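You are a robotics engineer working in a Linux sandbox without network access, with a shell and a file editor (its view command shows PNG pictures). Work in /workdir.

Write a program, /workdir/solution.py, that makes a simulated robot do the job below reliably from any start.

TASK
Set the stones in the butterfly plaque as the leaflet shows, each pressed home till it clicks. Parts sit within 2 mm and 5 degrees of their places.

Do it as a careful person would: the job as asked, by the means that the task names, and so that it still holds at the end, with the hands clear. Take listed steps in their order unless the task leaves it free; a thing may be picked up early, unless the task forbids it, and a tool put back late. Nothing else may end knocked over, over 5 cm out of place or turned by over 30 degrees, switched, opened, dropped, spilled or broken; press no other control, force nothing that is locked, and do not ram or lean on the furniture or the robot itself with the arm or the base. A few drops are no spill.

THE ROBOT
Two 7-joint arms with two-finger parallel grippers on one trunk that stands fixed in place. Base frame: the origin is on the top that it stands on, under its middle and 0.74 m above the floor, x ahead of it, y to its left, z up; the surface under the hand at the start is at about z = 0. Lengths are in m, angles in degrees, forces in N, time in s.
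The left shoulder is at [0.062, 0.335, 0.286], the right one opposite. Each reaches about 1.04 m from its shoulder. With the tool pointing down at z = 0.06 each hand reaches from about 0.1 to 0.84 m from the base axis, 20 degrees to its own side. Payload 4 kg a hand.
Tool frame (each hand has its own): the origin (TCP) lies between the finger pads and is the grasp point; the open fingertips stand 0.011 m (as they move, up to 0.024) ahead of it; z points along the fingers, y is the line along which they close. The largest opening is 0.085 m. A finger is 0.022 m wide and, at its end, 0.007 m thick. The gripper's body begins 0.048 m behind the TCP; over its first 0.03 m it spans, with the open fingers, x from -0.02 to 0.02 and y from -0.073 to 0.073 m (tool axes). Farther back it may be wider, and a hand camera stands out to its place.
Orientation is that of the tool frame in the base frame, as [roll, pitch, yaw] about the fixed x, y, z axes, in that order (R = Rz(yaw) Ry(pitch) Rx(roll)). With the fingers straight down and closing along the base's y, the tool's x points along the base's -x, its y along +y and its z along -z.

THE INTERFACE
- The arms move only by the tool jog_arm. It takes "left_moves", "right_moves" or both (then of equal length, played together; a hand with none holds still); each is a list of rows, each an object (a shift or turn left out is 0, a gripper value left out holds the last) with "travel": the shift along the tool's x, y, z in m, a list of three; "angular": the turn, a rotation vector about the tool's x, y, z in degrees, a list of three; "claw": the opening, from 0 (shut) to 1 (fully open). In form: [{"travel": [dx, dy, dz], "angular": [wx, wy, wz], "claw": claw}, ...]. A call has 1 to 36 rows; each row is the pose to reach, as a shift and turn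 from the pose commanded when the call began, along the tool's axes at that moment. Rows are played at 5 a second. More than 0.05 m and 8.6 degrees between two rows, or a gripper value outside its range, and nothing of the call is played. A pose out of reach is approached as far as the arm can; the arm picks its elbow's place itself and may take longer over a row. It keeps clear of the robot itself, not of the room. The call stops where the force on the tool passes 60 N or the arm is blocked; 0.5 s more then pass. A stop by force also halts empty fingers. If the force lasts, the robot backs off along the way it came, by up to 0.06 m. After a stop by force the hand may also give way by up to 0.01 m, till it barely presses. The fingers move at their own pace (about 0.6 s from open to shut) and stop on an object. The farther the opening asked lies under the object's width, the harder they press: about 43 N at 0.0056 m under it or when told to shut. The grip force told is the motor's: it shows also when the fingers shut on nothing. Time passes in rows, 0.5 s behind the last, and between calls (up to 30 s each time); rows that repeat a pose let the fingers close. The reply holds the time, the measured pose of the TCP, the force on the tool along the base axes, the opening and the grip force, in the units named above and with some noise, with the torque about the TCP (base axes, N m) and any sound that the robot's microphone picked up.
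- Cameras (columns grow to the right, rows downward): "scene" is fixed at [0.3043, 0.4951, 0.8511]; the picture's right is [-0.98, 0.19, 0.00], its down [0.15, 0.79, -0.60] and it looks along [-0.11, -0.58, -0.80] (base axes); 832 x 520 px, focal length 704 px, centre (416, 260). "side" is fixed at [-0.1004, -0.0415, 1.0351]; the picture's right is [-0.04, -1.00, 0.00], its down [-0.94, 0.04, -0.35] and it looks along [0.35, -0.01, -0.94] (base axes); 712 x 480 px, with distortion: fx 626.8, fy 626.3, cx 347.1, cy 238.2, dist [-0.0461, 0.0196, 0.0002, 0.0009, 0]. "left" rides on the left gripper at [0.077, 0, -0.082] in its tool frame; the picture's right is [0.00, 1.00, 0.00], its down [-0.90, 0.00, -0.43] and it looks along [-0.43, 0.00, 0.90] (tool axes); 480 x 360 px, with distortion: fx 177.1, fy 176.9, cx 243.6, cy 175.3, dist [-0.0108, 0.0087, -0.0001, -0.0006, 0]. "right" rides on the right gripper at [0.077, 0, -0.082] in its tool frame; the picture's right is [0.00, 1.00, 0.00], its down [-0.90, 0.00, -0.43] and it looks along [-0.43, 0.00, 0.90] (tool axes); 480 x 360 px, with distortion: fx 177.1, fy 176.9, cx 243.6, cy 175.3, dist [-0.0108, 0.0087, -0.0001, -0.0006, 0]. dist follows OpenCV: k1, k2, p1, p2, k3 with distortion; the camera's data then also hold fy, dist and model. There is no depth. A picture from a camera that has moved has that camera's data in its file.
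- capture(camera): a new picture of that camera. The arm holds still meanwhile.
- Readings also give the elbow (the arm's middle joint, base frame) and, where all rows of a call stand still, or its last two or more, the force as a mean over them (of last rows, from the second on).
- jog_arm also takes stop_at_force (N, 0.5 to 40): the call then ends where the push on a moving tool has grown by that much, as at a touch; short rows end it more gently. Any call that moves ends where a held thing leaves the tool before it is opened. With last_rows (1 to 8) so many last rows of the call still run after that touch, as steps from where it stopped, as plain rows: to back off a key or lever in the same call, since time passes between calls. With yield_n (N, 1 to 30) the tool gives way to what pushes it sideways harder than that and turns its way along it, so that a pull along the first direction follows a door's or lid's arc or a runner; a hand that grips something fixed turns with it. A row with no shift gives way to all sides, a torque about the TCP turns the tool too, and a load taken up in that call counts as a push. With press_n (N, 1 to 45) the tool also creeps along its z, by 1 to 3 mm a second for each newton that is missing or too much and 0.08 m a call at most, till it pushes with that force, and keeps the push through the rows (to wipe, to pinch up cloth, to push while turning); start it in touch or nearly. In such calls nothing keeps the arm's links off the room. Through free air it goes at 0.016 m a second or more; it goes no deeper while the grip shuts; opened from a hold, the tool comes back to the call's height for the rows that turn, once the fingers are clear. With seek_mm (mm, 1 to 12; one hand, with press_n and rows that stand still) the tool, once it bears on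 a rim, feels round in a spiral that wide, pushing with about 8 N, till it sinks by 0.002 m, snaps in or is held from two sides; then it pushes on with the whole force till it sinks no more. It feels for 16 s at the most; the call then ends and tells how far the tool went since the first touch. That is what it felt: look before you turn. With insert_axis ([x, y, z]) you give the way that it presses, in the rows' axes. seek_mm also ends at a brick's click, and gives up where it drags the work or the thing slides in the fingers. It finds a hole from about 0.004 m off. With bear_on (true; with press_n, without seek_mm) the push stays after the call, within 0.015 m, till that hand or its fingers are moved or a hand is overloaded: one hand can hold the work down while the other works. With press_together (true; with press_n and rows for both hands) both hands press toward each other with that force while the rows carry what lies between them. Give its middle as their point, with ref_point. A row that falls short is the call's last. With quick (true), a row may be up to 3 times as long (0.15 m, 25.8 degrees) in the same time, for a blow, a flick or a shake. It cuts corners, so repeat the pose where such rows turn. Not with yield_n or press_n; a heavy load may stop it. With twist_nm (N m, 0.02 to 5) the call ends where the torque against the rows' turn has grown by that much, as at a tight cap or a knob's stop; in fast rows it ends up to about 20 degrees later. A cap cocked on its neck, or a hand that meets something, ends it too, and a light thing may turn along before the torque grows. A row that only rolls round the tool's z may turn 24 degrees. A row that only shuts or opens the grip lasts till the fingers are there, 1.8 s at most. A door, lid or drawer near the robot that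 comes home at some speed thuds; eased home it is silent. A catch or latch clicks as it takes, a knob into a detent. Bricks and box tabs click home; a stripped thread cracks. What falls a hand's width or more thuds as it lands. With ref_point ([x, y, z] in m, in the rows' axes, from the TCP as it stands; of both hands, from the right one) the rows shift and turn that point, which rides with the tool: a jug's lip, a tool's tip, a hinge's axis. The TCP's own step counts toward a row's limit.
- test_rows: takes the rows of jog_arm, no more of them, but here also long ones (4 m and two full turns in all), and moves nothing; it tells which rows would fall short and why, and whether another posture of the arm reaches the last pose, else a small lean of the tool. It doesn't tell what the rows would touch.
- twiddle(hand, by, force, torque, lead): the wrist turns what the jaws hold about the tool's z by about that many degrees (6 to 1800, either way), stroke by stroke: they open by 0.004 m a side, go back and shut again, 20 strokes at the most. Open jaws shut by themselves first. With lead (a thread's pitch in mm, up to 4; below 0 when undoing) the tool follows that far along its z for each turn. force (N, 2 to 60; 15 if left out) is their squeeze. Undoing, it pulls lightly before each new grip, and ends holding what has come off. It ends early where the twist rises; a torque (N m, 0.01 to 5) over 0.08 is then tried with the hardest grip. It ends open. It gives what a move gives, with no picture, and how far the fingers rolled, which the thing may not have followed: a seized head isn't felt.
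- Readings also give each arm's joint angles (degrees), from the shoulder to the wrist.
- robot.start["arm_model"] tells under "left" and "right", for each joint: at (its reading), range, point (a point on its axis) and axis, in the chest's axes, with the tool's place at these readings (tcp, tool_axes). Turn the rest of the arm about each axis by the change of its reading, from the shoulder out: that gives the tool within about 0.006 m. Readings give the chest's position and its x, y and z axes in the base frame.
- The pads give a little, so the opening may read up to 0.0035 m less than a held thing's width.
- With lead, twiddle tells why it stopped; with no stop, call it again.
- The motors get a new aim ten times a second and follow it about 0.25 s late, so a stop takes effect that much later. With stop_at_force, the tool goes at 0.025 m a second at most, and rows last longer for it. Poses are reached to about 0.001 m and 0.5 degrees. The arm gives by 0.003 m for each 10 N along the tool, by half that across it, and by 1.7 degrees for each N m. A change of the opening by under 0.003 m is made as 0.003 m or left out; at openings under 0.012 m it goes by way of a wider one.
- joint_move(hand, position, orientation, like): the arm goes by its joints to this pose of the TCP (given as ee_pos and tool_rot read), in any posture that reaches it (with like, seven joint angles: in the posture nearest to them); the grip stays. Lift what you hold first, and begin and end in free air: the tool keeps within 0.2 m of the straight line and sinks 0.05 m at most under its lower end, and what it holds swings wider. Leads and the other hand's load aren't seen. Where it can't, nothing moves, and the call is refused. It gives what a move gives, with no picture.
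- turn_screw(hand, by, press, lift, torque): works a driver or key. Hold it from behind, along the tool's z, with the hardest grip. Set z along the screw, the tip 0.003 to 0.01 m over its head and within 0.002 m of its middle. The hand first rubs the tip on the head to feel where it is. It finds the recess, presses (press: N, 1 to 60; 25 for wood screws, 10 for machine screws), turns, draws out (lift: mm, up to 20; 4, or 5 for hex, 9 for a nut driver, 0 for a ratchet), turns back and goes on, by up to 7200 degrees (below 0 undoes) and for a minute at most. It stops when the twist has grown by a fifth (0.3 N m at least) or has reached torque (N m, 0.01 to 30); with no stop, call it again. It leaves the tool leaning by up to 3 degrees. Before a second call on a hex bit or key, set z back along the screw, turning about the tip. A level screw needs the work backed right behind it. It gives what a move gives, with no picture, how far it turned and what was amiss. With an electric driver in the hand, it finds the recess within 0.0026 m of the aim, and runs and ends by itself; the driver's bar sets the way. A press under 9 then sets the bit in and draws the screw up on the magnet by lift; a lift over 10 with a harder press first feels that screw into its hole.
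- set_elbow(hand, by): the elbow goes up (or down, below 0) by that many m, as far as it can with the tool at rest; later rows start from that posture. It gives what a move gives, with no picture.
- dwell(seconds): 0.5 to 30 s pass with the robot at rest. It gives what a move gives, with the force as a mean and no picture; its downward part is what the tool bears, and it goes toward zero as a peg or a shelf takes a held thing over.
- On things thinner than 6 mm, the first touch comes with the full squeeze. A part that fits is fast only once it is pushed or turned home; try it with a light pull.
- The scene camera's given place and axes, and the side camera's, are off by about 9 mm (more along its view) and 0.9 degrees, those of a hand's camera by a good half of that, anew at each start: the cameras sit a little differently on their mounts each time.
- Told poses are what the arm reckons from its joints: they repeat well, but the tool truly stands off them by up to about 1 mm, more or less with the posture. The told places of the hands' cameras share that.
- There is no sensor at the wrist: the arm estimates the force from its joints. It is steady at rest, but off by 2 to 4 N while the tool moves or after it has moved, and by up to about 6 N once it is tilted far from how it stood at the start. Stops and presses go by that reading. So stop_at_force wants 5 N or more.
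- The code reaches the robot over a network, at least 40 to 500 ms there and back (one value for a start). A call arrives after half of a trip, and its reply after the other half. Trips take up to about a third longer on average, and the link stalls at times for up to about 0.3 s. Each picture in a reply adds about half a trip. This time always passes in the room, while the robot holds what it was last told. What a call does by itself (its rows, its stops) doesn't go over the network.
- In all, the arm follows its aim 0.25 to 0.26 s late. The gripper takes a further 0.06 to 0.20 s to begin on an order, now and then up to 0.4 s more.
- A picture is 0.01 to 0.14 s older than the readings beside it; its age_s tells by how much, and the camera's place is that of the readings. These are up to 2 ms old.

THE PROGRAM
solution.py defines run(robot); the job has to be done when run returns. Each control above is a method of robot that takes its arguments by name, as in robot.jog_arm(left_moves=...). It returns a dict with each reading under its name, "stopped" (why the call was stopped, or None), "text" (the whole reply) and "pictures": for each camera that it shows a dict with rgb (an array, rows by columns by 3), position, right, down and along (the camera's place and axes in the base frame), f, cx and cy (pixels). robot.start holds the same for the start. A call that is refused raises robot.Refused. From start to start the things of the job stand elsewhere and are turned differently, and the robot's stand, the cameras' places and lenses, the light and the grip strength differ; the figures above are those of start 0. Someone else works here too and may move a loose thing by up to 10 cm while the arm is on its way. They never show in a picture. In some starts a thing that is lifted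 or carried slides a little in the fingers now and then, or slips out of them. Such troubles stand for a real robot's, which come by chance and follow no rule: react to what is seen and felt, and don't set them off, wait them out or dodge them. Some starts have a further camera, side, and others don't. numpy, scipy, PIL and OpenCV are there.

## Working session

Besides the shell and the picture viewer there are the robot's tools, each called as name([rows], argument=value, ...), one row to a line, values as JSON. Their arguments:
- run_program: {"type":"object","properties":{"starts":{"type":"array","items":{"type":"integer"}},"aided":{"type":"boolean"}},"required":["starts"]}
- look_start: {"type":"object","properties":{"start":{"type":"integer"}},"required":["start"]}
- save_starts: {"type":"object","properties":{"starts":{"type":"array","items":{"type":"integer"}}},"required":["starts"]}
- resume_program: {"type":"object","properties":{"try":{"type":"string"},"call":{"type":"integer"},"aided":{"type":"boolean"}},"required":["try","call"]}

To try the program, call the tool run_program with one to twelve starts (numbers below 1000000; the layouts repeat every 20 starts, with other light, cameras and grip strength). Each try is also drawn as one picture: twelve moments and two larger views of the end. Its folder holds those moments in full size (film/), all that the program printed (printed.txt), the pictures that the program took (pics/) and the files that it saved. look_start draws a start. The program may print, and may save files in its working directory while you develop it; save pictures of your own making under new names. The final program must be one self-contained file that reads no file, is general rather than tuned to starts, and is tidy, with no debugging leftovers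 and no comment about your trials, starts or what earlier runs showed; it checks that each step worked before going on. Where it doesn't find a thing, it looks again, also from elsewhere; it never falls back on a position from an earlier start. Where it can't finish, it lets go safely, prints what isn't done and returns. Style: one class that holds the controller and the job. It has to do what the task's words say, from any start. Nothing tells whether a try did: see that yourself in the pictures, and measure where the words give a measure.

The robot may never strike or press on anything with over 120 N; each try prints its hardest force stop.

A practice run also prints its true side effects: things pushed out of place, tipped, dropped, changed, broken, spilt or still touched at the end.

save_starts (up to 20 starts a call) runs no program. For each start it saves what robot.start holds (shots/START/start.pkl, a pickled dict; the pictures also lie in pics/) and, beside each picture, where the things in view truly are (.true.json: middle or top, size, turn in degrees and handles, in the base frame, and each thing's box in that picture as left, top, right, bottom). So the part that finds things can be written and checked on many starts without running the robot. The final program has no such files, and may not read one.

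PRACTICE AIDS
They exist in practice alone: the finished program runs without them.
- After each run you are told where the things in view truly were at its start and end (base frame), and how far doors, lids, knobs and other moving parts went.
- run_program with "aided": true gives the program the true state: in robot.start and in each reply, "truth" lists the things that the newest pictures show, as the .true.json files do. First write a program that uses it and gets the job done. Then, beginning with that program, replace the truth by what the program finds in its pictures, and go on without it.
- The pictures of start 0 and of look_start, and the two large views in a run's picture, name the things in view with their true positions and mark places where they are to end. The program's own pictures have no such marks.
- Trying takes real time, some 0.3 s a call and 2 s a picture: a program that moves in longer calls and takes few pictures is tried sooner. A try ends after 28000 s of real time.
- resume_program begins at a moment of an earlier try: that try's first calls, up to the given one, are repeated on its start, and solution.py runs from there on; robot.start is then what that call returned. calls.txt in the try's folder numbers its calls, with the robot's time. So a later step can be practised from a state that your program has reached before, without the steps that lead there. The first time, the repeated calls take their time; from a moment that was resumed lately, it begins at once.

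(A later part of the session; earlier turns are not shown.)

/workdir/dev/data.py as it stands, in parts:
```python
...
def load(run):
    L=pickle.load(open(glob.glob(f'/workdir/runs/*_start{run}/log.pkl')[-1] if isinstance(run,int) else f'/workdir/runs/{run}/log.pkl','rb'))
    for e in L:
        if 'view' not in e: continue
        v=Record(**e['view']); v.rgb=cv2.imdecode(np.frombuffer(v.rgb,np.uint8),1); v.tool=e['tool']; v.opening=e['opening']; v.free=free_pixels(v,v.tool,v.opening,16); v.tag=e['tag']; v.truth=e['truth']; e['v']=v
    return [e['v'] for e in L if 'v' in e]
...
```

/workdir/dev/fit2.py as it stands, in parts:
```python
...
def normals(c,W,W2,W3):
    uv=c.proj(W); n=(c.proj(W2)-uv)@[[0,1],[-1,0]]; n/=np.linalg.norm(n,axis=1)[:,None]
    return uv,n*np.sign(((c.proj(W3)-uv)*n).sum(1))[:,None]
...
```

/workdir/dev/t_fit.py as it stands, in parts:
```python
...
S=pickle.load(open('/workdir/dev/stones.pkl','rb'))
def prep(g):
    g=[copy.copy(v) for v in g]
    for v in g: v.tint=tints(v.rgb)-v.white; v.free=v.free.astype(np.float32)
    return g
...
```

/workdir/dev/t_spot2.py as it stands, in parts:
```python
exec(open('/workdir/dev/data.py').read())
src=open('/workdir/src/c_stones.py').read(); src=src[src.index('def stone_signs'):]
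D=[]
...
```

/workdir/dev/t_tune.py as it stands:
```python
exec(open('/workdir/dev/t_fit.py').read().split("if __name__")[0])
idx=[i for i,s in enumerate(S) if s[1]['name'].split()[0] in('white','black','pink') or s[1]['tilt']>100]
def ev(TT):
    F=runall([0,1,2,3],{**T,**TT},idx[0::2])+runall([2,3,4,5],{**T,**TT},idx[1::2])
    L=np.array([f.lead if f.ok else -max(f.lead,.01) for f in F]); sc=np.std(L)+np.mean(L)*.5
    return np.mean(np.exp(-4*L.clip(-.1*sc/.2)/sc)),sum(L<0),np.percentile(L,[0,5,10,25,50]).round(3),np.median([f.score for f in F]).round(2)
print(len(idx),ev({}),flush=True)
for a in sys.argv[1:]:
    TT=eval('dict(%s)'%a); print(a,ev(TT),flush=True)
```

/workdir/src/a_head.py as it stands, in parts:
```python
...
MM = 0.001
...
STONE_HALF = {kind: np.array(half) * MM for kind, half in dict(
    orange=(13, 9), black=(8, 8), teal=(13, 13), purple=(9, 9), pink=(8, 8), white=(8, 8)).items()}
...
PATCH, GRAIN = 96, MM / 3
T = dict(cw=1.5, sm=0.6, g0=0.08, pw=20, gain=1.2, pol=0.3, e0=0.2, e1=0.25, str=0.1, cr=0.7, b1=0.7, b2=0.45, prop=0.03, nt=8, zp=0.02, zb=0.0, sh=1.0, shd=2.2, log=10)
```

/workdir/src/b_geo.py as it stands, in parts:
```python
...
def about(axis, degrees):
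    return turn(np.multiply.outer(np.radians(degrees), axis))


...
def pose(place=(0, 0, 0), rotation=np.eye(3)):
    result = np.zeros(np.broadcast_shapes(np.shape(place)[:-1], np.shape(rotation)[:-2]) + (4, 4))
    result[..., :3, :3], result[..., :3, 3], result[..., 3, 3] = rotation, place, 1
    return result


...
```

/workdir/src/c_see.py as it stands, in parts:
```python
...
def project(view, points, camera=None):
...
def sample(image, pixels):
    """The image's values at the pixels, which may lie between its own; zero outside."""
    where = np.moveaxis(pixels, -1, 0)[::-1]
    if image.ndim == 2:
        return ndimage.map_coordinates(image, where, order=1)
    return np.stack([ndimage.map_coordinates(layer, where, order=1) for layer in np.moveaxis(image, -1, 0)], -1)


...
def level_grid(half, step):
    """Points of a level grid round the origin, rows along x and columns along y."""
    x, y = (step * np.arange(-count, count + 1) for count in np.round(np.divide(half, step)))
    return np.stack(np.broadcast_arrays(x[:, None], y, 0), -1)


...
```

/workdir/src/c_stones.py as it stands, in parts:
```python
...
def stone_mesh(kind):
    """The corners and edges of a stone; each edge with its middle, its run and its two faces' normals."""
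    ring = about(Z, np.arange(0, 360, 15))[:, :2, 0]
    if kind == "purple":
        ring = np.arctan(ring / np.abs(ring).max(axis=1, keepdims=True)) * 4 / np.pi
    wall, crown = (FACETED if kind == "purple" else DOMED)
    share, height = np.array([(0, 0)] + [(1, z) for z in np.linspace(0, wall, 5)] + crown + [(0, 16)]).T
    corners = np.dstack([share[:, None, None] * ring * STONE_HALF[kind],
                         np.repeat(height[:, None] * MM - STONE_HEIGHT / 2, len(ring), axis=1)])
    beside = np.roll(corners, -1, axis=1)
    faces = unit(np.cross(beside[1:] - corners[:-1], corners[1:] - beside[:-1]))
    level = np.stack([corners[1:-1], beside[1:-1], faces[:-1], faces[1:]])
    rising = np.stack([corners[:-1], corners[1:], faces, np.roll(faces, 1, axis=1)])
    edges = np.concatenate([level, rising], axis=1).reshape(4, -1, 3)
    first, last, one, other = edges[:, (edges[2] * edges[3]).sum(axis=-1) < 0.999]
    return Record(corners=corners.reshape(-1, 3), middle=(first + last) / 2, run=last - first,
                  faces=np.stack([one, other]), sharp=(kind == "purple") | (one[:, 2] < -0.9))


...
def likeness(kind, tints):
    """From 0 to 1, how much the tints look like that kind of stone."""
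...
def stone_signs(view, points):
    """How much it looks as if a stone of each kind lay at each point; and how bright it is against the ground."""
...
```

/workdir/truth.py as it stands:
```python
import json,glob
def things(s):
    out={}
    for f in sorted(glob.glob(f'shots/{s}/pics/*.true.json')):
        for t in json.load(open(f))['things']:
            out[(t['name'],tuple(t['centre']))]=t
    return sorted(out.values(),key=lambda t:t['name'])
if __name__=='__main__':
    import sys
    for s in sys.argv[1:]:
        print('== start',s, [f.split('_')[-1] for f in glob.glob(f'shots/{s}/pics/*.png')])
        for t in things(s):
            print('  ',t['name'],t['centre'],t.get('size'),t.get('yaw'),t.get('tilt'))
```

View /tmp/m.png

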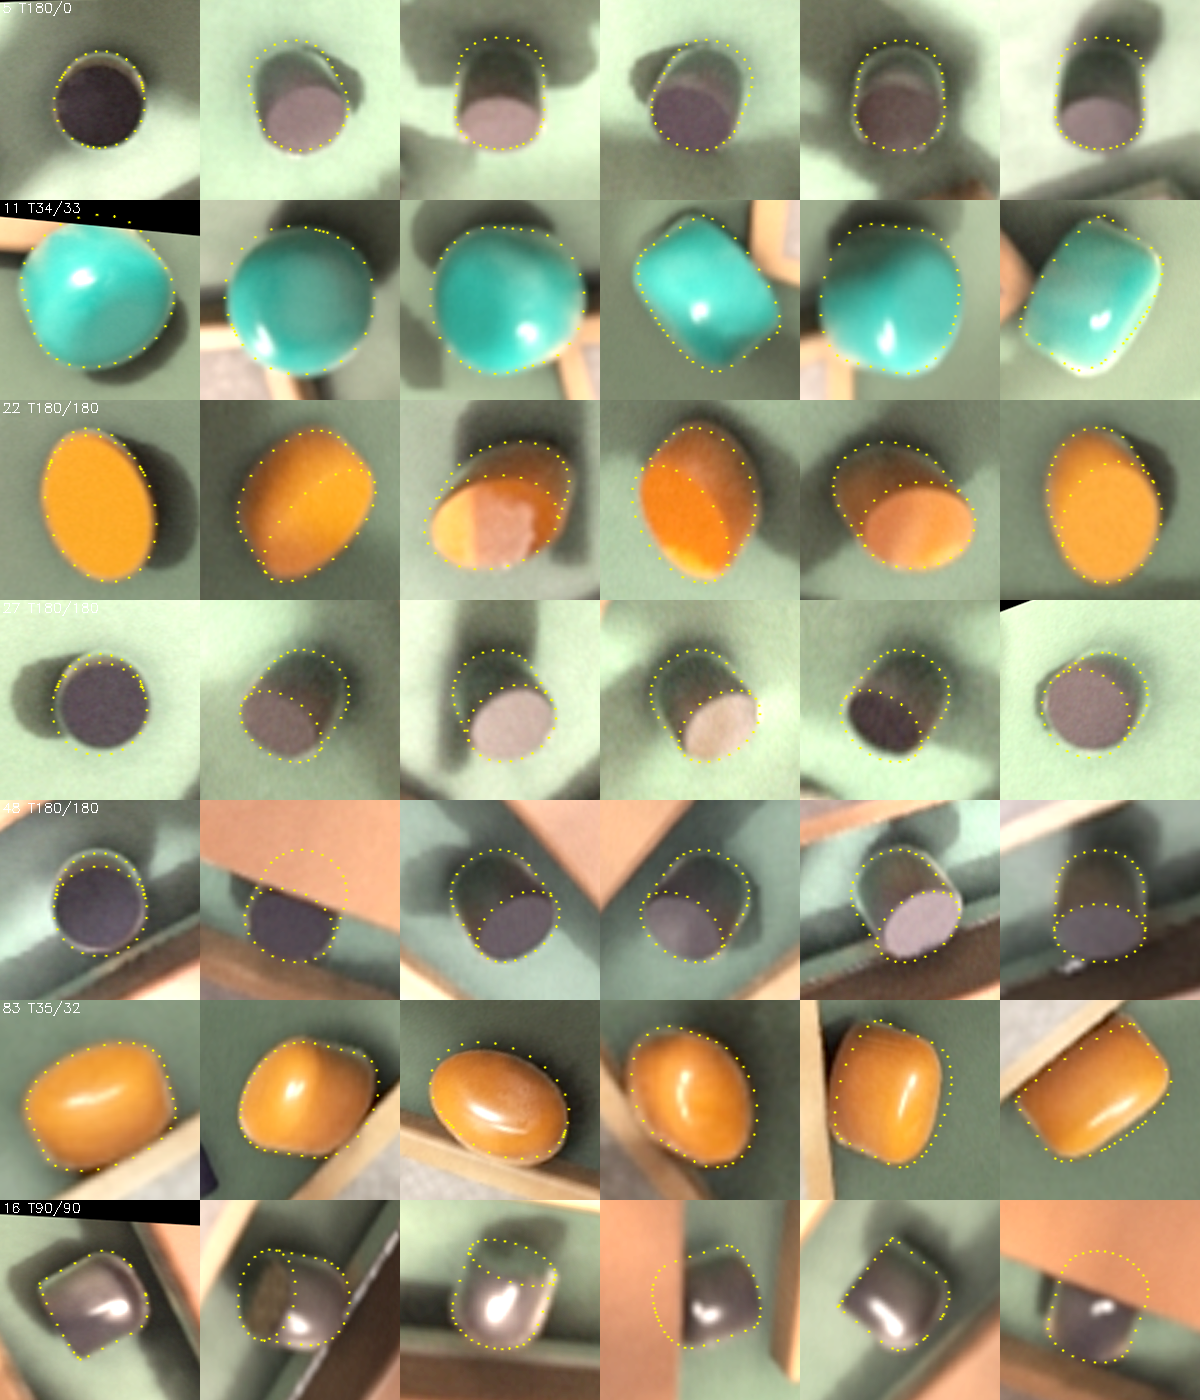

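```bash
cd /workdir && python3 - <<'E'
s=open('src/c_stones.py').read()
s=s.replace('''    return Record(corners=corners.reshape(-1, 3), middle''','''    corners[1, :, :2] *= 1 - 0.0016 / STONE_HALF[kind]
    corners[-2:, :, 2] = corners[-2, 0, 2] - 0.0002
    return Record(corners=corners[1:-1].reshape(-1, 3), middle''')
s=s.replace('''    """The corners and edges of a stone; each edge with its middle, its run and its two faces' normals."""''','''    """The corners that a stone can rest on, and its edges, each with its middle, run and two faces."""''')
open('src/c_stones.py','w').write(s)
s=open('dev/t_tune.py').read()
s=s.replace("or s[1]['tilt']>100]","or s[1]['tilt']>100 or 20<s[1]['tilt']<60]")
open('dev/t_tune.py','w').write(s)
E
mkdir -p /tmp/snap && export OMP_NUM_THREADS=1 OPENBLAS_NUM_THREADS=1; nohup python3 dev/t_tune.py cr=1.1,e1=.3 cr=1.1,e1=.4 cr=1.0,e1=.15 g0=.05 g0=.12 cw=2.5 cw=.8 b2=.55 gain=1.8 pw=10 pw=40 e0=.1 sm=.45 sm=.8 zp=.035 pol=.1,str=0 > /tmp/tune.txt 2>&1 &
sleep 5; cat dev/e4.py; cat runs/007_start11/printed.txt | head -60
```

```text
def run(robot):
    b=B(robot); h='left'
    def extra(): return [l for l in b.last['text'].split('\n') if not l.startswith(('left','right','chest','clock'))]
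    def log(t): print(t,b.last[h+'_ee_pos'],b.last[h+'_ft_force'],b.last[h+'_opening'],b.last[h+'_gripper_force'],str(b.last['stopped'])[:20],[e[:90] for e in extra() if 'stopped' not in e])
    b.go(h,[0.33,0.2,0.2],down(90))
    O=np.array([0.2811,0.03,0])
    def one(xy,yaw,w,tgt,tyaw,off,mode):
        print('=====',xy,off,mode)
        b.go(h,[*xy,0.09],down(yaw),claw=(w+0.012)/0.085)
        b.go(h,[*xy,0.06],down(yaw)); b.shot(h,'pre')
        b.go(h,[*xy,0.010+0.0055+0.024],down(yaw))
        b.last=robot.jog_arm(left_moves=[dict(claw=0)]); log('grip')
        b.go(h,[*xy,0.09],down(yaw)); b.shot(h,'held')
        T=O+np.array([tgt[0]+off[0],tgt[1]+off[1],0])*1e-3
        b.go(h,T+[0,0,0.09],down(tyaw))
        b.go(h,T+[0,0,0.0335+0.0295],down(tyaw));b.go(h,T+[0,0,0.0335+0.0295],down(tyaw)); b.shot(h,'over')
        rows=[dict(travel=[0,0,0.001*(i+1)]) for i in range(14)]
        b.last=robot.jog_arm(left_moves=rows,stop_at_force=5); log('touch')
        for k in range(11 if mode=='hold' else 3):
            b.last=robot.jog_arm(left_moves=[dict(travel=[0,0,0.001]),dict(travel=[0,0,0.002]),dict(travel=[0,0,0.002])]); log('push')
            if 'click' in b.last['text'] or b.last[h+'_ft_force'][2]>45: break
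        b.shot(h,'in')
        b.last=robot.jog_arm(left_moves=[dict(travel=[0,0,-0.002*(k+1)])]*2); log('ease')
        b.last=robot.jog_arm(left_moves=[dict(claw=(w+0.007)/0.085)]); log('open')
        b.go(h,T+[0,0,0.08],down(tyaw)); b.shot(h,'after')
        if mode!='hold':
            b.go(h,T+[0,0,0.075],down(tyaw),claw=0,hold=3)
            b.last=robot.jog_arm(left_moves=rows,stop_at_force=5); log('touch')
            for k in range(11):
                b.last=robot.jog_arm(left_moves=[dict(travel=[0,0,0.001]),dict(travel=[0,0,0.002]),dict(travel=[0,0,0.002])]); log('push')
                if 'click' in b.last['text'] or b.last[h+'_ft_force'][2]>45: break
            b.go(h,T+[0,0,0.1],down(tyaw)); b.shot(h,'after')
    one((0.326,0.209),90,0.016,(50,76),90,(0,0),'hold')
    one((0.284,0.22),90,0.016,(-54,56),90,(1.2,0),'hold')
    one((0.279,0.272),90,0.026,(26,42),90,(0,0),'tip')
    one((0.343,0.249),120,0.018,(-24,36),90,(0,0),'hold')
    one((0.335,-0.137),90,0.016,(50,-76),90,(0,2.0),'hold')
    one((0.229,-0.17),90,0.016,(-54,-56),90,(3,0),'tip')
    b.save()
left go [0.33 0.2  0.2 ] err [-0.1  0.  -0.4] [ 0.1 -0.   0. ] stop None F [-1.2, -0.5, 0.5] open 0.0853 0.1 clock 3.2 pics []
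===== (0.326, 0.209) (0, 0) hold
left go [0.326 0.209 0.09 ] err [ 0.  -0.4  0.4] [-0.3 -0.   0.1] stop None F [-1.5, 0.0, 0.7] open 0.0276 0.0 clock 4.7 pics []
left go [0.326 0.209 0.06 ] err [-0.3  0.7 -0.3] [-0.   0.3  0.1] stop None F [-0.7, -0.1, 1.2] open 0.0276 0.1 clock 5.8 pics []
left go [0.326  0.209  0.0395] err [ 0.4 -0.8  0.2] [ 0.4 -0.1 -0.4] stop None F [-1.2, -0.2, 0.1] open 0.0276 0.0 clock 7.1 pics []
grip [0.3264, 0.2082, 0.0398] [-1.3, -0.3, -0.1] 0.0 37.4 None []
left go [0.326 0.209 0.09 ] err [-0.3  0.5  0.6] [-0.2 -0.3 -0.1] stop None F [-0.3, -1.3, -0.9] open 0.0 37.4 clock 9.6 pics []
left go [0.3311 0.106  0.09  ] err [ 0.5  0.1 -0.8] [0.1 0.1 0.4] stop None F [-1.6, -0.7, 0.3] open 0.0 37.8 clock 11.3 pics []
left go [0.3311 0.106  0.063 ] err [-0.2 -0.7 -0.1] [ 0.   0.1 -0.1] stop None F [-1.0, -1.3, 1.0] open 0.0 37.3 clock 12.4 pics []
left go [0.3311 0.106  0.063 ] err [0.4 0.3 0.2] [ 0.   0.1 -0.1] stop None F [-0.4, -1.4, 0.8] open 0.0 37.5 clock 13.5 pics []
touch [0.3319, 0.1064, 0.0545] [-1.9, 0.1, 1.8] 0.0 37.3 stopped in row 12 (l []
push [0.3319, 0.1064, 0.0545] [-2.4, 0.8, 6.4] 0.0 36.8 None []
push [0.3319, 0.1064, 0.0544] [-3.1, 1.7, 11.6] 0.0 36.6 None []
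push [0.3319, 0.1064, 0.0544] [-4.4, 2.5, 16.9] 0.0 37.1 None []
push [0.3319, 0.1064, 0.0544] [-5.0, 3.1, 22.0] 0.0 36.6 None []
push [0.3319, 0.1064, 0.0544] [-5.8, 4.0, 27.4] 0.0 36.6 None []
push [0.3319, 0.1063, 0.0544] [-6.3, 4.8, 32.2] 0.0 36.8 None []
push [0.3319, 0.1063, 0.0544] [-7.2, 5.3, 37.7] 0.0 37.4 None []
push [0.3319, 0.1063, 0.0544] [-8.2, 6.0, 42.8] 0.0 36.7 None []
push [0.3319, 0.1063, 0.0543] [-9.1, 6.7, 47.9] 0.0 36.7 None []
ease [0.331, 0.1069, 0.0546] [-1.4, -0.4, 0.1] 0.0 36.9 None []
open [0.3315, 0.1065, 0.0546] [-1.3, -1.7, -0.4] 0.0228 0.1 None []
left go [0.3311 0.106  0.08  ] err [-0.1 -0.1  0.5] [ 0.   0.  -0.1] stop None F [-1.7, -0.3, -0.5] open 0.0228 0.0 clock 31.7 pics []
===== (0.284, 0.22) (1.2, 0) hold
left go [0.284 0.22  0.09 ] err [-0.6  0.  -0.6] [0. 0. 0.] stop None F [-1.9, -0.2, 0.6] open 0.0281 0.1 clock 33.6 pics []
left go [0.284 0.22  0.06 ] err [ 0.7 -0.1 -0.3] [-0.   0.1  0. ] stop None F [-1.6, -2.6, 1.3] open 0.0281 0.0 clock 34.7 pics []
left go [0.284  0.22   0.0395] err [-0.6  0.   0. ] [ 0.   0.1 -0.1] stop None F [-0.5, -1.7, -0.2] open 0.0281 0.0 clock 36.0 pics []
grip [0.2838, 0.2203, 0.0394] [-2.2, -1.4, 0.3] 0.0159 46.5 None []
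left go [0.284 0.22  0.09 ] err [-0.6 -0.9  0.6] [-0.   0.1  0.5] stop None F [-0.9, -1.5, 0.1] open 0.0159 47.5 clock 38.3 pics []
left go [0.2283 0.086  0.09  ] err [-0.5  0.6 -0.6] [ 0.2 -0.1 -0.1] stop None F [-0.3, 0.0, -0.4] open 0.0159 46.6 clock 40.2 pics []
left go [0.2283 0.086  0.063 ] err [0.1 0.  0.1] [ 0.2 -0.2 -0.1] stop None F [-1.5, -0.6, 0.1] open 0.0159 47.0 clock 41.3 pics []
left go [0.2283 0.086  0.063 ] err [ 0.3  0.1 -0.1] [-0.2  0.1 -0.1] stop None F [-0.9, -0.3, 1.6] open 0.0159 46.3 clock 42.4 pics []
touch [0.2281, 0.0863, 0.0567] [-0.7, -2.1, 1.5] 0.0159 46.7 stopped in row 9 (le []
push [0.2282, 0.0861, 0.0566] [-2.7, -0.5, 7.5] 0.0159 46.7 None []
push [0.2281, 0.0861, 0.0565] [-2.0, -0.5, 12.9] 0.0159 46.9 None []
push [0.2281, 0.086, 0.0564] [-3.8, 1.1, 19.3] 0.0159 46.8 None []
push [0.228, 0.086, 0.0563] [-2.8, 1.1, 24.6] 0.0159 46.7 None []
push [0.2277, 0.0862, 0.0552] [-4.9, 1.5, 28.4] 0.0159 46.6 None ['heard: snap']
push [0.2277, 0.0862, 0.0551] [-7.4, 1.0, 31.7] 0.0159 47.0 None []
push [0.2277, 0.0862, 0.0551] [-7.7, 2.0, 37.8] 0.0159 47.2 None []
push [0.2277, 0.0862, 0.0549] [-8.2, 2.3, 43.5] 0.0159 46.7 None []
push [0.2277, 0.0862, 0.0549] [-8.6, 3.3, 50.0] 0.0159 46.4 None []
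ease [0.2282, 0.0865, 0.0563] [-2.7, -0.2, 1.0] 0.0156 46.6 None ['heard: pop']
open [0.2282, 0.0865, 0.0563] [-2.4, -0.6, 1.0] 0.0236 0.1 None []
left go [0.2283 0.086  0.08  ] err [ 1.2 -0.4 -0.1] [-0.2  0.1 -0.1] stop None F [-2.4, -2.1, 0.3] open 0.0236 0.0 clock 60.5 pics []
===== (0.279, 0.272) (0, 0) tip
left go [0.279 0.272 0.09 ] err [-1.7  0.7  0.3] [0.1 0.  0.2] stop None F [-1.2, -1.7, 1.3] open 0.0384 0.1 clock 62.6 pics []
left go [0.279 0.272 0.06 ] err [ 0.9 -0.7  0.6] [0.2 0.  0.2] stop None F [-0.1, -2.2, -0.4] open 0.0384 0.0 clock 63.7 pics []
left go [0.279  0.272  0.0395] err [ 0.4 -0.5  0.1] [-0.1  0.1 -0.3] stop None F [0.5, -2.1, 0.6] open 0.0384 0.0 clock 66.5 pics []
grip [0.2794, 0.2715, 0.0397] [0.6, -1.8, 1.1] 0.0256 47.0 None []
left go [0.279 0.272 0.09 ] err [-1.2  0.4 -0.2] [ 0.  -0.1  0.3] stop None F [-1.1, -1.6, -0.5] open 0.0256 47.1 clock 69.1 pics []
left go [0.3071 0.072  0.09  ] err [-0.3 -0.9 -0.1] [ 0.1 -0.1 -0.2] stop None F [-0.3, -0.5, 0.2] open 0.0256 46.6 clock 71.4 pics []
left go [0.3071 0.072  0.063 ] err [-0.6  0.9  0.2] [-0.2  0.2 -0.2] stop None F [-0.6, -0.9, 0.0] open 0.0256 46.9 clock 72.4 pics []
left go [0.3071 0.072  0.063 ] err [ 0.6 -0.1  0. ] [ 0.2 -0.1  0.3] stop None F [-2.8, 0.1, 0.8] open 0.0256 46.6 clock 73.5 pics []
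touch [0.3078, 0.0719, 0.0572] [-1.1, -0.6, 2.0] 0.0256 47.2 stopped in row 9 (le []
push [0.3079, 0.0716, 0.0571] [-1.4, -0.2, 6.8] 0.0256 46.6 None []
push [0.3079, 0.0715, 0.057] [-1.2, -0.1, 11.3] 0.0256 46.6 None []
push [0.3078, 0.0714, 0.0569] [-1.7, 0.7, 16.7] 0.0256 46.5 None []
ease [0.3073, 0.072, 0.0572] [-1.7, -0.4, 2.2] 0.0256 46.6 None []
open [0.3073, 0.0719, 0.0571] [-1.9, -0.6, 1.6] 0.0332 0.1 None []
```

```bash
cd /workdir && sleep 420; cat /tmp/tune.txt | sed 's/np.float[0-9]*//g; s/np.int64//g; s/array//'
```

```text
65 ((0.14808782037880974), (3), ([-0.05,  0.02,  0.06,  0.11,  0.15]), (0.38))
cr=1.1,e1=.3 ((0.17558491896053594), (2), ([-0.07,  0.01,  0.07,  0.12,  0.18]), (0.37))
cr=1.1,e1=.4 ((0.2233767850559088), (3), ([-0.1 ,  0.01,  0.08,  0.12,  0.19]), (0.37))
cr=1.0,e1=.15 ((0.1863659261926951), (3), ([-0.06,  0.04,  0.06,  0.09,  0.15]), (0.38))
g0=.05 ((0.10405859418889676), (2), ([-0.01,  0.04,  0.07,  0.1 ,  0.15]), (0.4))
g0=.12 ((0.1497601172219005), (3), ([-0.05,  0.02,  0.07,  0.11,  0.15]), (0.34))
cw=2.5 ((0.1082571942959211), (1), ([-0.01,  0.03,  0.05,  0.08,  0.15]), (0.36))
cw=.8 ((0.08522070376474687), (1), ([-0.02,  0.03,  0.08,  0.12,  0.16]), (0.37))
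b2=.55 ((0.1357539627132074), (1), ([-0.06,  0.03,  0.07,  0.11,  0.15]), (0.45))
gain=1.8 ((0.09540171773491568), (1), ([-0.01,  0.04,  0.07,  0.11,  0.17]), (0.55))
pw=10 ((0.09662756284065296), (1), ([-0.02,  0.04,  0.07,  0.1 ,  0.15]), (0.42))
pw=40 ((0.17864670125713028), (2), ([-0.07,  0.01,  0.06,  0.11,  0.16]), (0.32))
e0=.1 ((0.15111707415855702), (3), ([-0.05,  0.02,  0.06,  0.11,  0.15]), (0.5))
sm=.45 ((0.1887191875602686), (3), ([-0.07,  0.02,  0.06,  0.11,  0.15]), (0.38))
sm=.8 ((0.09744243211272478), (1), ([-0.02,  0.04,  0.06,  0.11,  0.15]), (0.37))
zp=.035 ((0.08119331470296115), (2), ([-0.01,  0.07,  0.09,  0.12,  0.19]), (0.38))
pol=.1,str=0 ((0.09107206442700755), (1), ([-0.01,  0.03,  0.06,  0.11,  0.14]), (0.35))
```

```bash
cd /workdir && sed -i 's/cw=1.5, sm=0.6, g0=0.08, pw=20, gain=1.2, pol=0.3, e0=0.2, e1=0.25, str=0.1/cw=1.0, sm=0.7, g0=0.06, pw=14, gain=1.6, pol=0.2, e0=0.2, e1=0.3, str=0.0/; s/zp=0.02,/zp=0.03,/' src/a_head.py && export OMP_NUM_THREADS=1 OPENBLAS_NUM_THREADS=1; python3 dev/t_fit.py 0123;  python3 dev/t_fit.py 145; python3 - <<'E'
exec(open('/workdir/dev/t_fit.py').read().split("if __name__")[0])
F=pickle.load(open('/tmp/F.pkl','rb'))
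for k in ('black','white'):
    print(k)
    for i,f in enumerate(F):
        if f.kind==k:
            g=prep(S[i][2]); sh=np.array([stone_signs(v,f.pose[None,:3,3])[1][0] for v in g]); print('  ',i,S[i][1]['tilt'],S[i][1]['centre'][2],sh,'%.2f'%np.nanmedian(sh),'sc %.2f'%f.score)
E
```

```text
5 20 black true 180 got 0 [-0.6  0.5  1.4] score 0.38 lead 0.01 BAD
16 21 black true 90 got 90 [-0.6  0.4 -0.3] score 0.27 lead 0.04 OK
21 21 white true 0 got 0 [ 1.4 -0.5  0.5] score 0.37 lead 0.04 OK
51 24 white true 0 got 0 [0.5 0.5 1. ] score 0.51 lead 0.05 OK
83 27 orange true 35 got 25 [-0.5 -0.1  1. ] score 0.46 lead 0.01 OK
bad 1 lead pct [-0.01  0.06  0.09  0.15  0.22] score min/med [0.27 0.61] err rms [0.81 0.81 0.43]
44.554953813552856
5 20 black true 180 got 180 [-1.1  0.5 -0.8] score 0.33 lead 0.05 OK
11 21 teal true 34 got 144 [-1.6 -0.4 -2. ] score 0.46 lead 0.11 BAD
21 21 white true 0 got 0 [0.1 0.6 0.5] score 0.24 lead 0.05 OK
27 22 black true 180 got 90 [ 2.3  0.9 -0.7] score 0.30 lead 0.01 BAD
38 23 teal true 29 got 29 [-0.6 -0.7  0.4] score 0.59 lead 0.05 OK
63 25 white true 0 got 0 [0.3 0.2 0.7] score 0.56 lead 0.05 OK
70 26 teal true 36 got 37 [ 0.4 -0.6  0.7] score 0.62 lead 0.02 OK
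76 27 black true 90 got 90 [-0.5 -0.1  0. ] score 0.45 lead 0.04 OK
83 27 orange true 35 got 28 [-0.6  0.2  0.1] score 0.49 lead 0.02 OK
bad 2 lead pct [-0.11  0.05  0.06  0.14  0.2 ] score min/med [0.24 0.58] err rms [0.83 0.83 0.45]
33.04924154281616
black
   5 180 0.008 [-0.85 -0.67 -0.9  -0.63 -0.15 -1.16] -0.76 sc 0.33
   16 90 0.008 [ 0.3   0.04  0.53 -0.47 -0.11 -0.42] -0.04 sc 0.28
   27 180 0.008 [-0.98 -0.65 -0.62 -0.63 -0.78 -0.52] -0.64 sc 0.30
   37 0 0.018 [  nan -0.77 -0.02 -0.72 -0.34 -0.97] -0.72 sc 0.40
   48 180 0.008 [-0.2  -0.36 -0.77 -0.53  0.36  0.03] -0.28 sc 0.35
   58 0 0.018 [-0.23 -0.63 -0.39 -0.73 -0.64 -0.7 ] -0.64 sc 0.28
   68 0 0.018 [  nan -0.77 -0.78 -0.88 -0.72 -0.72] -0.77 sc 0.48
   76 90 0.008 [-0.53 -0.82 -0.65 -0.71 -0.55 -0.61] -0.63 sc 0.45
   89 0 0.018 [  nan -0.37 -0.78 -0.88 -0.46 -0.36] -0.46 sc 0.41
   103 180 0.008 [  nan -0.25  0.95 -0.99 -0.53   nan] -0.39 sc 0.44
white
   1 135 0.008 [0.76 0.02 0.5  0.84 0.64 0.88] 0.70 sc 0.76
   7 0 0.008 [0.81 0.39 0.77 0.39 0.23 0.94] 0.58 sc 0.53
   13 0 0.018 [0.94 0.42 0.96 0.91 0.31 0.16] 0.67 sc 0.25
   21 0 0.008 [0.96 0.22 0.25 0.25 0.57 0.41] 0.33 sc 0.24
   24 134 0.008 [0.78 0.54 1.1  0.17 0.66 0.49] 0.60 sc 0.65
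   30 90 0.008 [0.91 0.64 0.72 0.65 0.69 0.66] 0.67 sc 0.62
   34 0 0.018 [ nan 0.79 0.13 0.64 1.06 0.37] 0.64 sc 0.59
   39 0 0.008 [  nan  0.11  0.11 -0.18  0.79  1.05] 0.11 sc 0.41
   49 180 0.008 [1.02 1.26 1.01 0.48 0.18 0.75] 0.88 sc 0.63
   51 0 0.018 [0.84 0.23 0.21 0.53 1.26 0.6 ] 0.56 sc 0.42
   55 0 0.008 [0.79 0.19 0.09 0.87 1.04 0.09] 0.49 sc 0.66
   63 0 0.008 [0.88 0.34 0.69 1.09 0.22 0.61] 0.65 sc 0.56
   65 90 0.008 [ nan 0.39 0.57 0.92 0.46 0.82] 0.57 sc 0.76
   75 90 0.008 [1.14 0.67 0.79 0.68 0.67 0.6 ] 0.68 sc 0.59
   80 0 0.018 [1.12 0.32 0.75 0.47 0.86 0.2 ] 0.61 sc 0.44
   85 0 0.018 [0.68 0.22 0.53 0.28 0.44 0.48] 0.46 sc 0.27
   92 0 0.018 [0.98 0.6  0.47 0.73 0.26 0.3 ] 0.53 sc 0.43
   93 90 0.008 [1.01 0.44 0.39 0.25 0.89 1.1 ] 0.67 sc 0.56
   98 0 0.008 [ nan 0.6  0.26 0.39 0.68 0.77] 0.60 sc 0.43
   106 90 0.008 [0.66 0.5  1.1  0.55 0.76 0.68] 0.67 sc 0.76
```

```bash
cd /workdir && export OMP_NUM_THREADS=1 OPENBLAS_NUM_THREADS=1; python3 - <<'E'
exec(open('/workdir/dev/t_fit.py').read().split("if __name__")[0])
F=pickle.load(open('/tmp/F.pkl','rb'))
R={}
for i,f in enumerate(F):
    if f.kind in('black','white'):
        g=prep(S[i][2]); c=f.pose[:3,3]
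        for up in (0,3,6):
          for q in (25,50):
            o=[]
            for v in g:
                pts=c+Z*up*MM+level_grid((.004,.004),.002).reshape(-1,3); p=project(v,pts); ok=sample(v.free,p)>.9
                if ok.sum()<10: continue
                a=np.percentile(sample(v.tint,p[ok])[:,2],q)
                ring=np.concatenate([about(Z,np.arange(0,360,15))[:,:,0]*r for r in(.018,.026)])+[c[0],c[1],f.level]; p=project(v,ring); t=sample(v.tint,p[sample(v.free,p)>.9]); b=np.median(t[:,2]-.3*likeness('white',t))
                o.append((a,a-b,a-b/2))
            for j,n in enumerate(('abs','rel','half')):
                for sub,nm in ((o,'6'),(o[:3],'3')): R.setdefault((up,q,n,nm),{}).setdefault(f.kind,[]).append(np.median(sub,0)[j])
for k,d in R.items(): print(k,'black max %.2f mean %.2f'%(max(d['black']),np.mean(d['black'])),'white min %.2f mean %.2f'%(min(d['white']),np.mean(d['white'])),'gap %.2f'%(min(d['white'])-max(d['black'])))
E
```

```text
(0, 25, 'abs', '6') black max -0.83 mean -1.07 white min -0.30 mean 0.15 gap 0.52
(0, 25, 'abs', '3') black max -0.76 mean -1.05 white min -0.14 mean 0.12 gap 0.62
(0, 25, 'rel', '6') black max -0.48 mean -0.72 white min -0.01 mean 0.44 gap 0.46
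(0, 25, 'rel', '3') black max -0.24 mean -0.73 white min -0.17 mean 0.46 gap 0.07
(0, 25, 'half', '6') black max -0.69 mean -0.90 white min -0.19 mean 0.29 gap 0.50
(0, 25, 'half', '3') black max -0.58 mean -0.88 white min -0.19 mean 0.31 gap 0.40
(0, 50, 'abs', '6') black max -0.71 mean -0.97 white min -0.00 mean 0.30 gap 0.71
(0, 50, 'abs', '3') black max -0.63 mean -0.93 white min -0.12 mean 0.25 gap 0.51
(0, 50, 'rel', '6') black max -0.29 mean -0.61 white min 0.40 mean 0.59 gap 0.69
(0, 50, 'rel', '3') black max -0.18 mean -0.60 white min 0.16 mean 0.60 gap 0.34
(0, 50, 'half', '6') black max -0.50 mean -0.78 white min 0.30 mean 0.44 gap 0.80
(0, 50, 'half', '3') black max -0.44 mean -0.74 white min 0.21 mean 0.44 gap 0.65
(3, 25, 'abs', '6') black max -0.77 mean -1.00 white min -0.02 mean 0.30 gap 0.75
(3, 25, 'abs', '3') black max -0.74 mean -0.95 white min -0.13 mean 0.25 gap 0.61
(3, 25, 'rel', '6') black max -0.49 mean -0.66 white min 0.43 mean 0.59 gap 0.92
(3, 25, 'rel', '3') black max -0.25 mean -0.64 white min 0.30 mean 0.61 gap 0.55
(3, 25, 'half', '6') black max -0.62 mean -0.82 white min 0.30 mean 0.45 gap 0.93
(3, 25, 'half', '3') black max -0.53 mean -0.80 white min 0.22 mean 0.43 gap 0.75
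(3, 50, 'abs', '6') black max -0.60 mean -0.81 white min 0.14 mean 0.40 gap 0.74
(3, 50, 'abs', '3') black max -0.43 mean -0.76 white min -0.13 mean 0.33 gap 0.30
(3, 50, 'rel', '6') black max -0.31 mean -0.49 white min 0.50 mean 0.69 gap 0.82
(3, 50, 'rel', '3') black max -0.14 mean -0.45 white min 0.35 mean 0.69 gap 0.49
(3, 50, 'half', '6') black max -0.44 mean -0.65 white min 0.40 mean 0.54 gap 0.84
(3, 50, 'half', '3') black max -0.44 mean -0.60 white min 0.27 mean 0.51 gap 0.71
(6, 25, 'abs', '6') black max -0.59 mean -0.88 white min 0.09 mean 0.35 gap 0.68
(6, 25, 'abs', '3') black max -0.36 mean -0.87 white min -0.13 mean 0.32 gap 0.23
(6, 25, 'rel', '6') black max -0.34 mean -0.52 white min 0.44 mean 0.65 gap 0.78
(6, 25, 'rel', '3') black max -0.29 mean -0.51 white min 0.33 mean 0.67 gap 0.62
(6, 25, 'half', '6') black max -0.57 mean -0.71 white min 0.27 mean 0.51 gap 0.84
(6, 25, 'half', '3') black max -0.44 mean -0.70 white min 0.26 mean 0.48 gap 0.69
(6, 50, 'abs', '6') black max -0.49 mean -0.76 white min 0.17 mean 0.43 gap 0.66
(6, 50, 'abs', '3') black max -0.35 mean -0.75 white min -0.11 mean 0.39 gap 0.25
(6, 50, 'rel', '6') black max -0.11 mean -0.39 white min 0.53 mean 0.72 gap 0.64
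(6, 50, 'rel', '3') black max -0.13 mean -0.40 white min 0.36 mean 0.72 gap 0.48
(6, 50, 'half', '6') black max -0.36 mean -0.58 white min 0.42 mean 0.57 gap 0.78
(6, 50, 'half', '3') black max -0.40 mean -0.59 white min 0.28 mean 0.54 gap 0.68
```

```bash
cd /workdir && cat runs/009_start26/printed.txt | cut -c1-400; sed -n 1,6p runs/009_start26/calls.txt | cut -c1-300; python3 - <<'E'
import pickle
L=pickle.load(open('runs/009_start26/log.pkl','rb'))
import numpy as np
for i,e in enumerate(L):
    if e['tag'][0]=='stone' and e['tag'][1]['name'].startswith('pink'): print(i,e['tag'][2],e['view']['hand'],e['tool'][:3,3].round(3),e['tool'][:3,2].round(2),e['tool'][:3,0].round(2))
E
grep -n -i "short\|stopp\|reach" runs/009_start26/calls.txt | head
```

```text
parked 22.7
cal 101.4
survey 115.9 11
ERR pink 4 the right hand did not arrive clock: 236.6
left_ee_pos: [0.394, 0.4363, 0.5372]
left_tool_rot: [179.9, -42.0, 17.9]
left_ft_force: [0.4, 0.7, 1.4]
left_moment: [-0.05, 0.04, 0.02]

end 401.0
1 1.6 s jog_arm
2 3.2 s jog_arm
3 12.3 s joint_move
4 13.4 s jog_arm
5 21.6 s joint_move
6 22.7 s jog_arm
42 0 right [0.26  0.238 0.055] [ 0.3   0.18 -0.94] [-0.81 -0.47 -0.35]
43 1 right [0.235 0.156 0.055] [-0.   -0.34 -0.94] [ 0.    0.94 -0.34]
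44 2 right [0.199 0.102 0.056] [-0.3  -0.17 -0.94] [ 0.81  0.47 -0.34]
45 3 right [0.111 0.142 0.055] [-0.29  0.17 -0.94] [ 0.82 -0.47 -0.34]
46 5 right [0.19  0.29  0.055] [-0.17  0.3  -0.94] [ 0.47 -0.81 -0.34]
65 0 left [ 0.243 -0.126  0.054] [-0.17  0.3  -0.94] [ 0.47 -0.81 -0.35]
66 1 left [ 0.206 -0.15   0.055] [-0.01  0.35 -0.94] [ 0.   -0.94 -0.35]
67 2 left [ 0.332 -0.157  0.055] [ 0.34  0.   -0.94] [-0.94  0.   -0.34]
68 3 left [ 0.376 -0.199  0.055] [ 0.17 -0.29 -0.94] [-0.47  0.82 -0.34]
69 4 left [ 0.364 -0.241  0.054] [ 0.3   0.17 -0.94] [-0.81 -0.47 -0.34]
70 5 left [ 0.329 -0.116  0.055] [-0.16  0.3  -0.94] [ 0.47 -0.81 -0.34]
```

```bash
cd /workdir && python3 - <<'E'
from truth import things
import numpy as np
for s in range(20):
    T=things(s); b=[t for t in T if t['name']=='setting block'] or [t for t in T if t['name']=='butterfly plaque']; b=np.array(b[0]['centre'])
    st=np.array([t['centre'] for t in T if t['name'].endswith(' stone')])-b
    print(s,b[:2],'stones x %.2f..%.2f y %.2f..%.2f'%(st[:,0].min(),st[:,0].max(),st[:,1].min(),st[:,1].max()),*[(t['name'][-12:],(np.array(t['centre'])-b)[:2].round(3).tolist(),t['yaw'])+((t['size'],) if 'leaflet' not in t['name'] else ()) for t in T if not t['name'].endswith(('stone','board','block','plaque'))])
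E
```

```text
Traceback (most recent call last):
  File "<stdin>", line 6, in <module>
KeyError: 'yaw'
```

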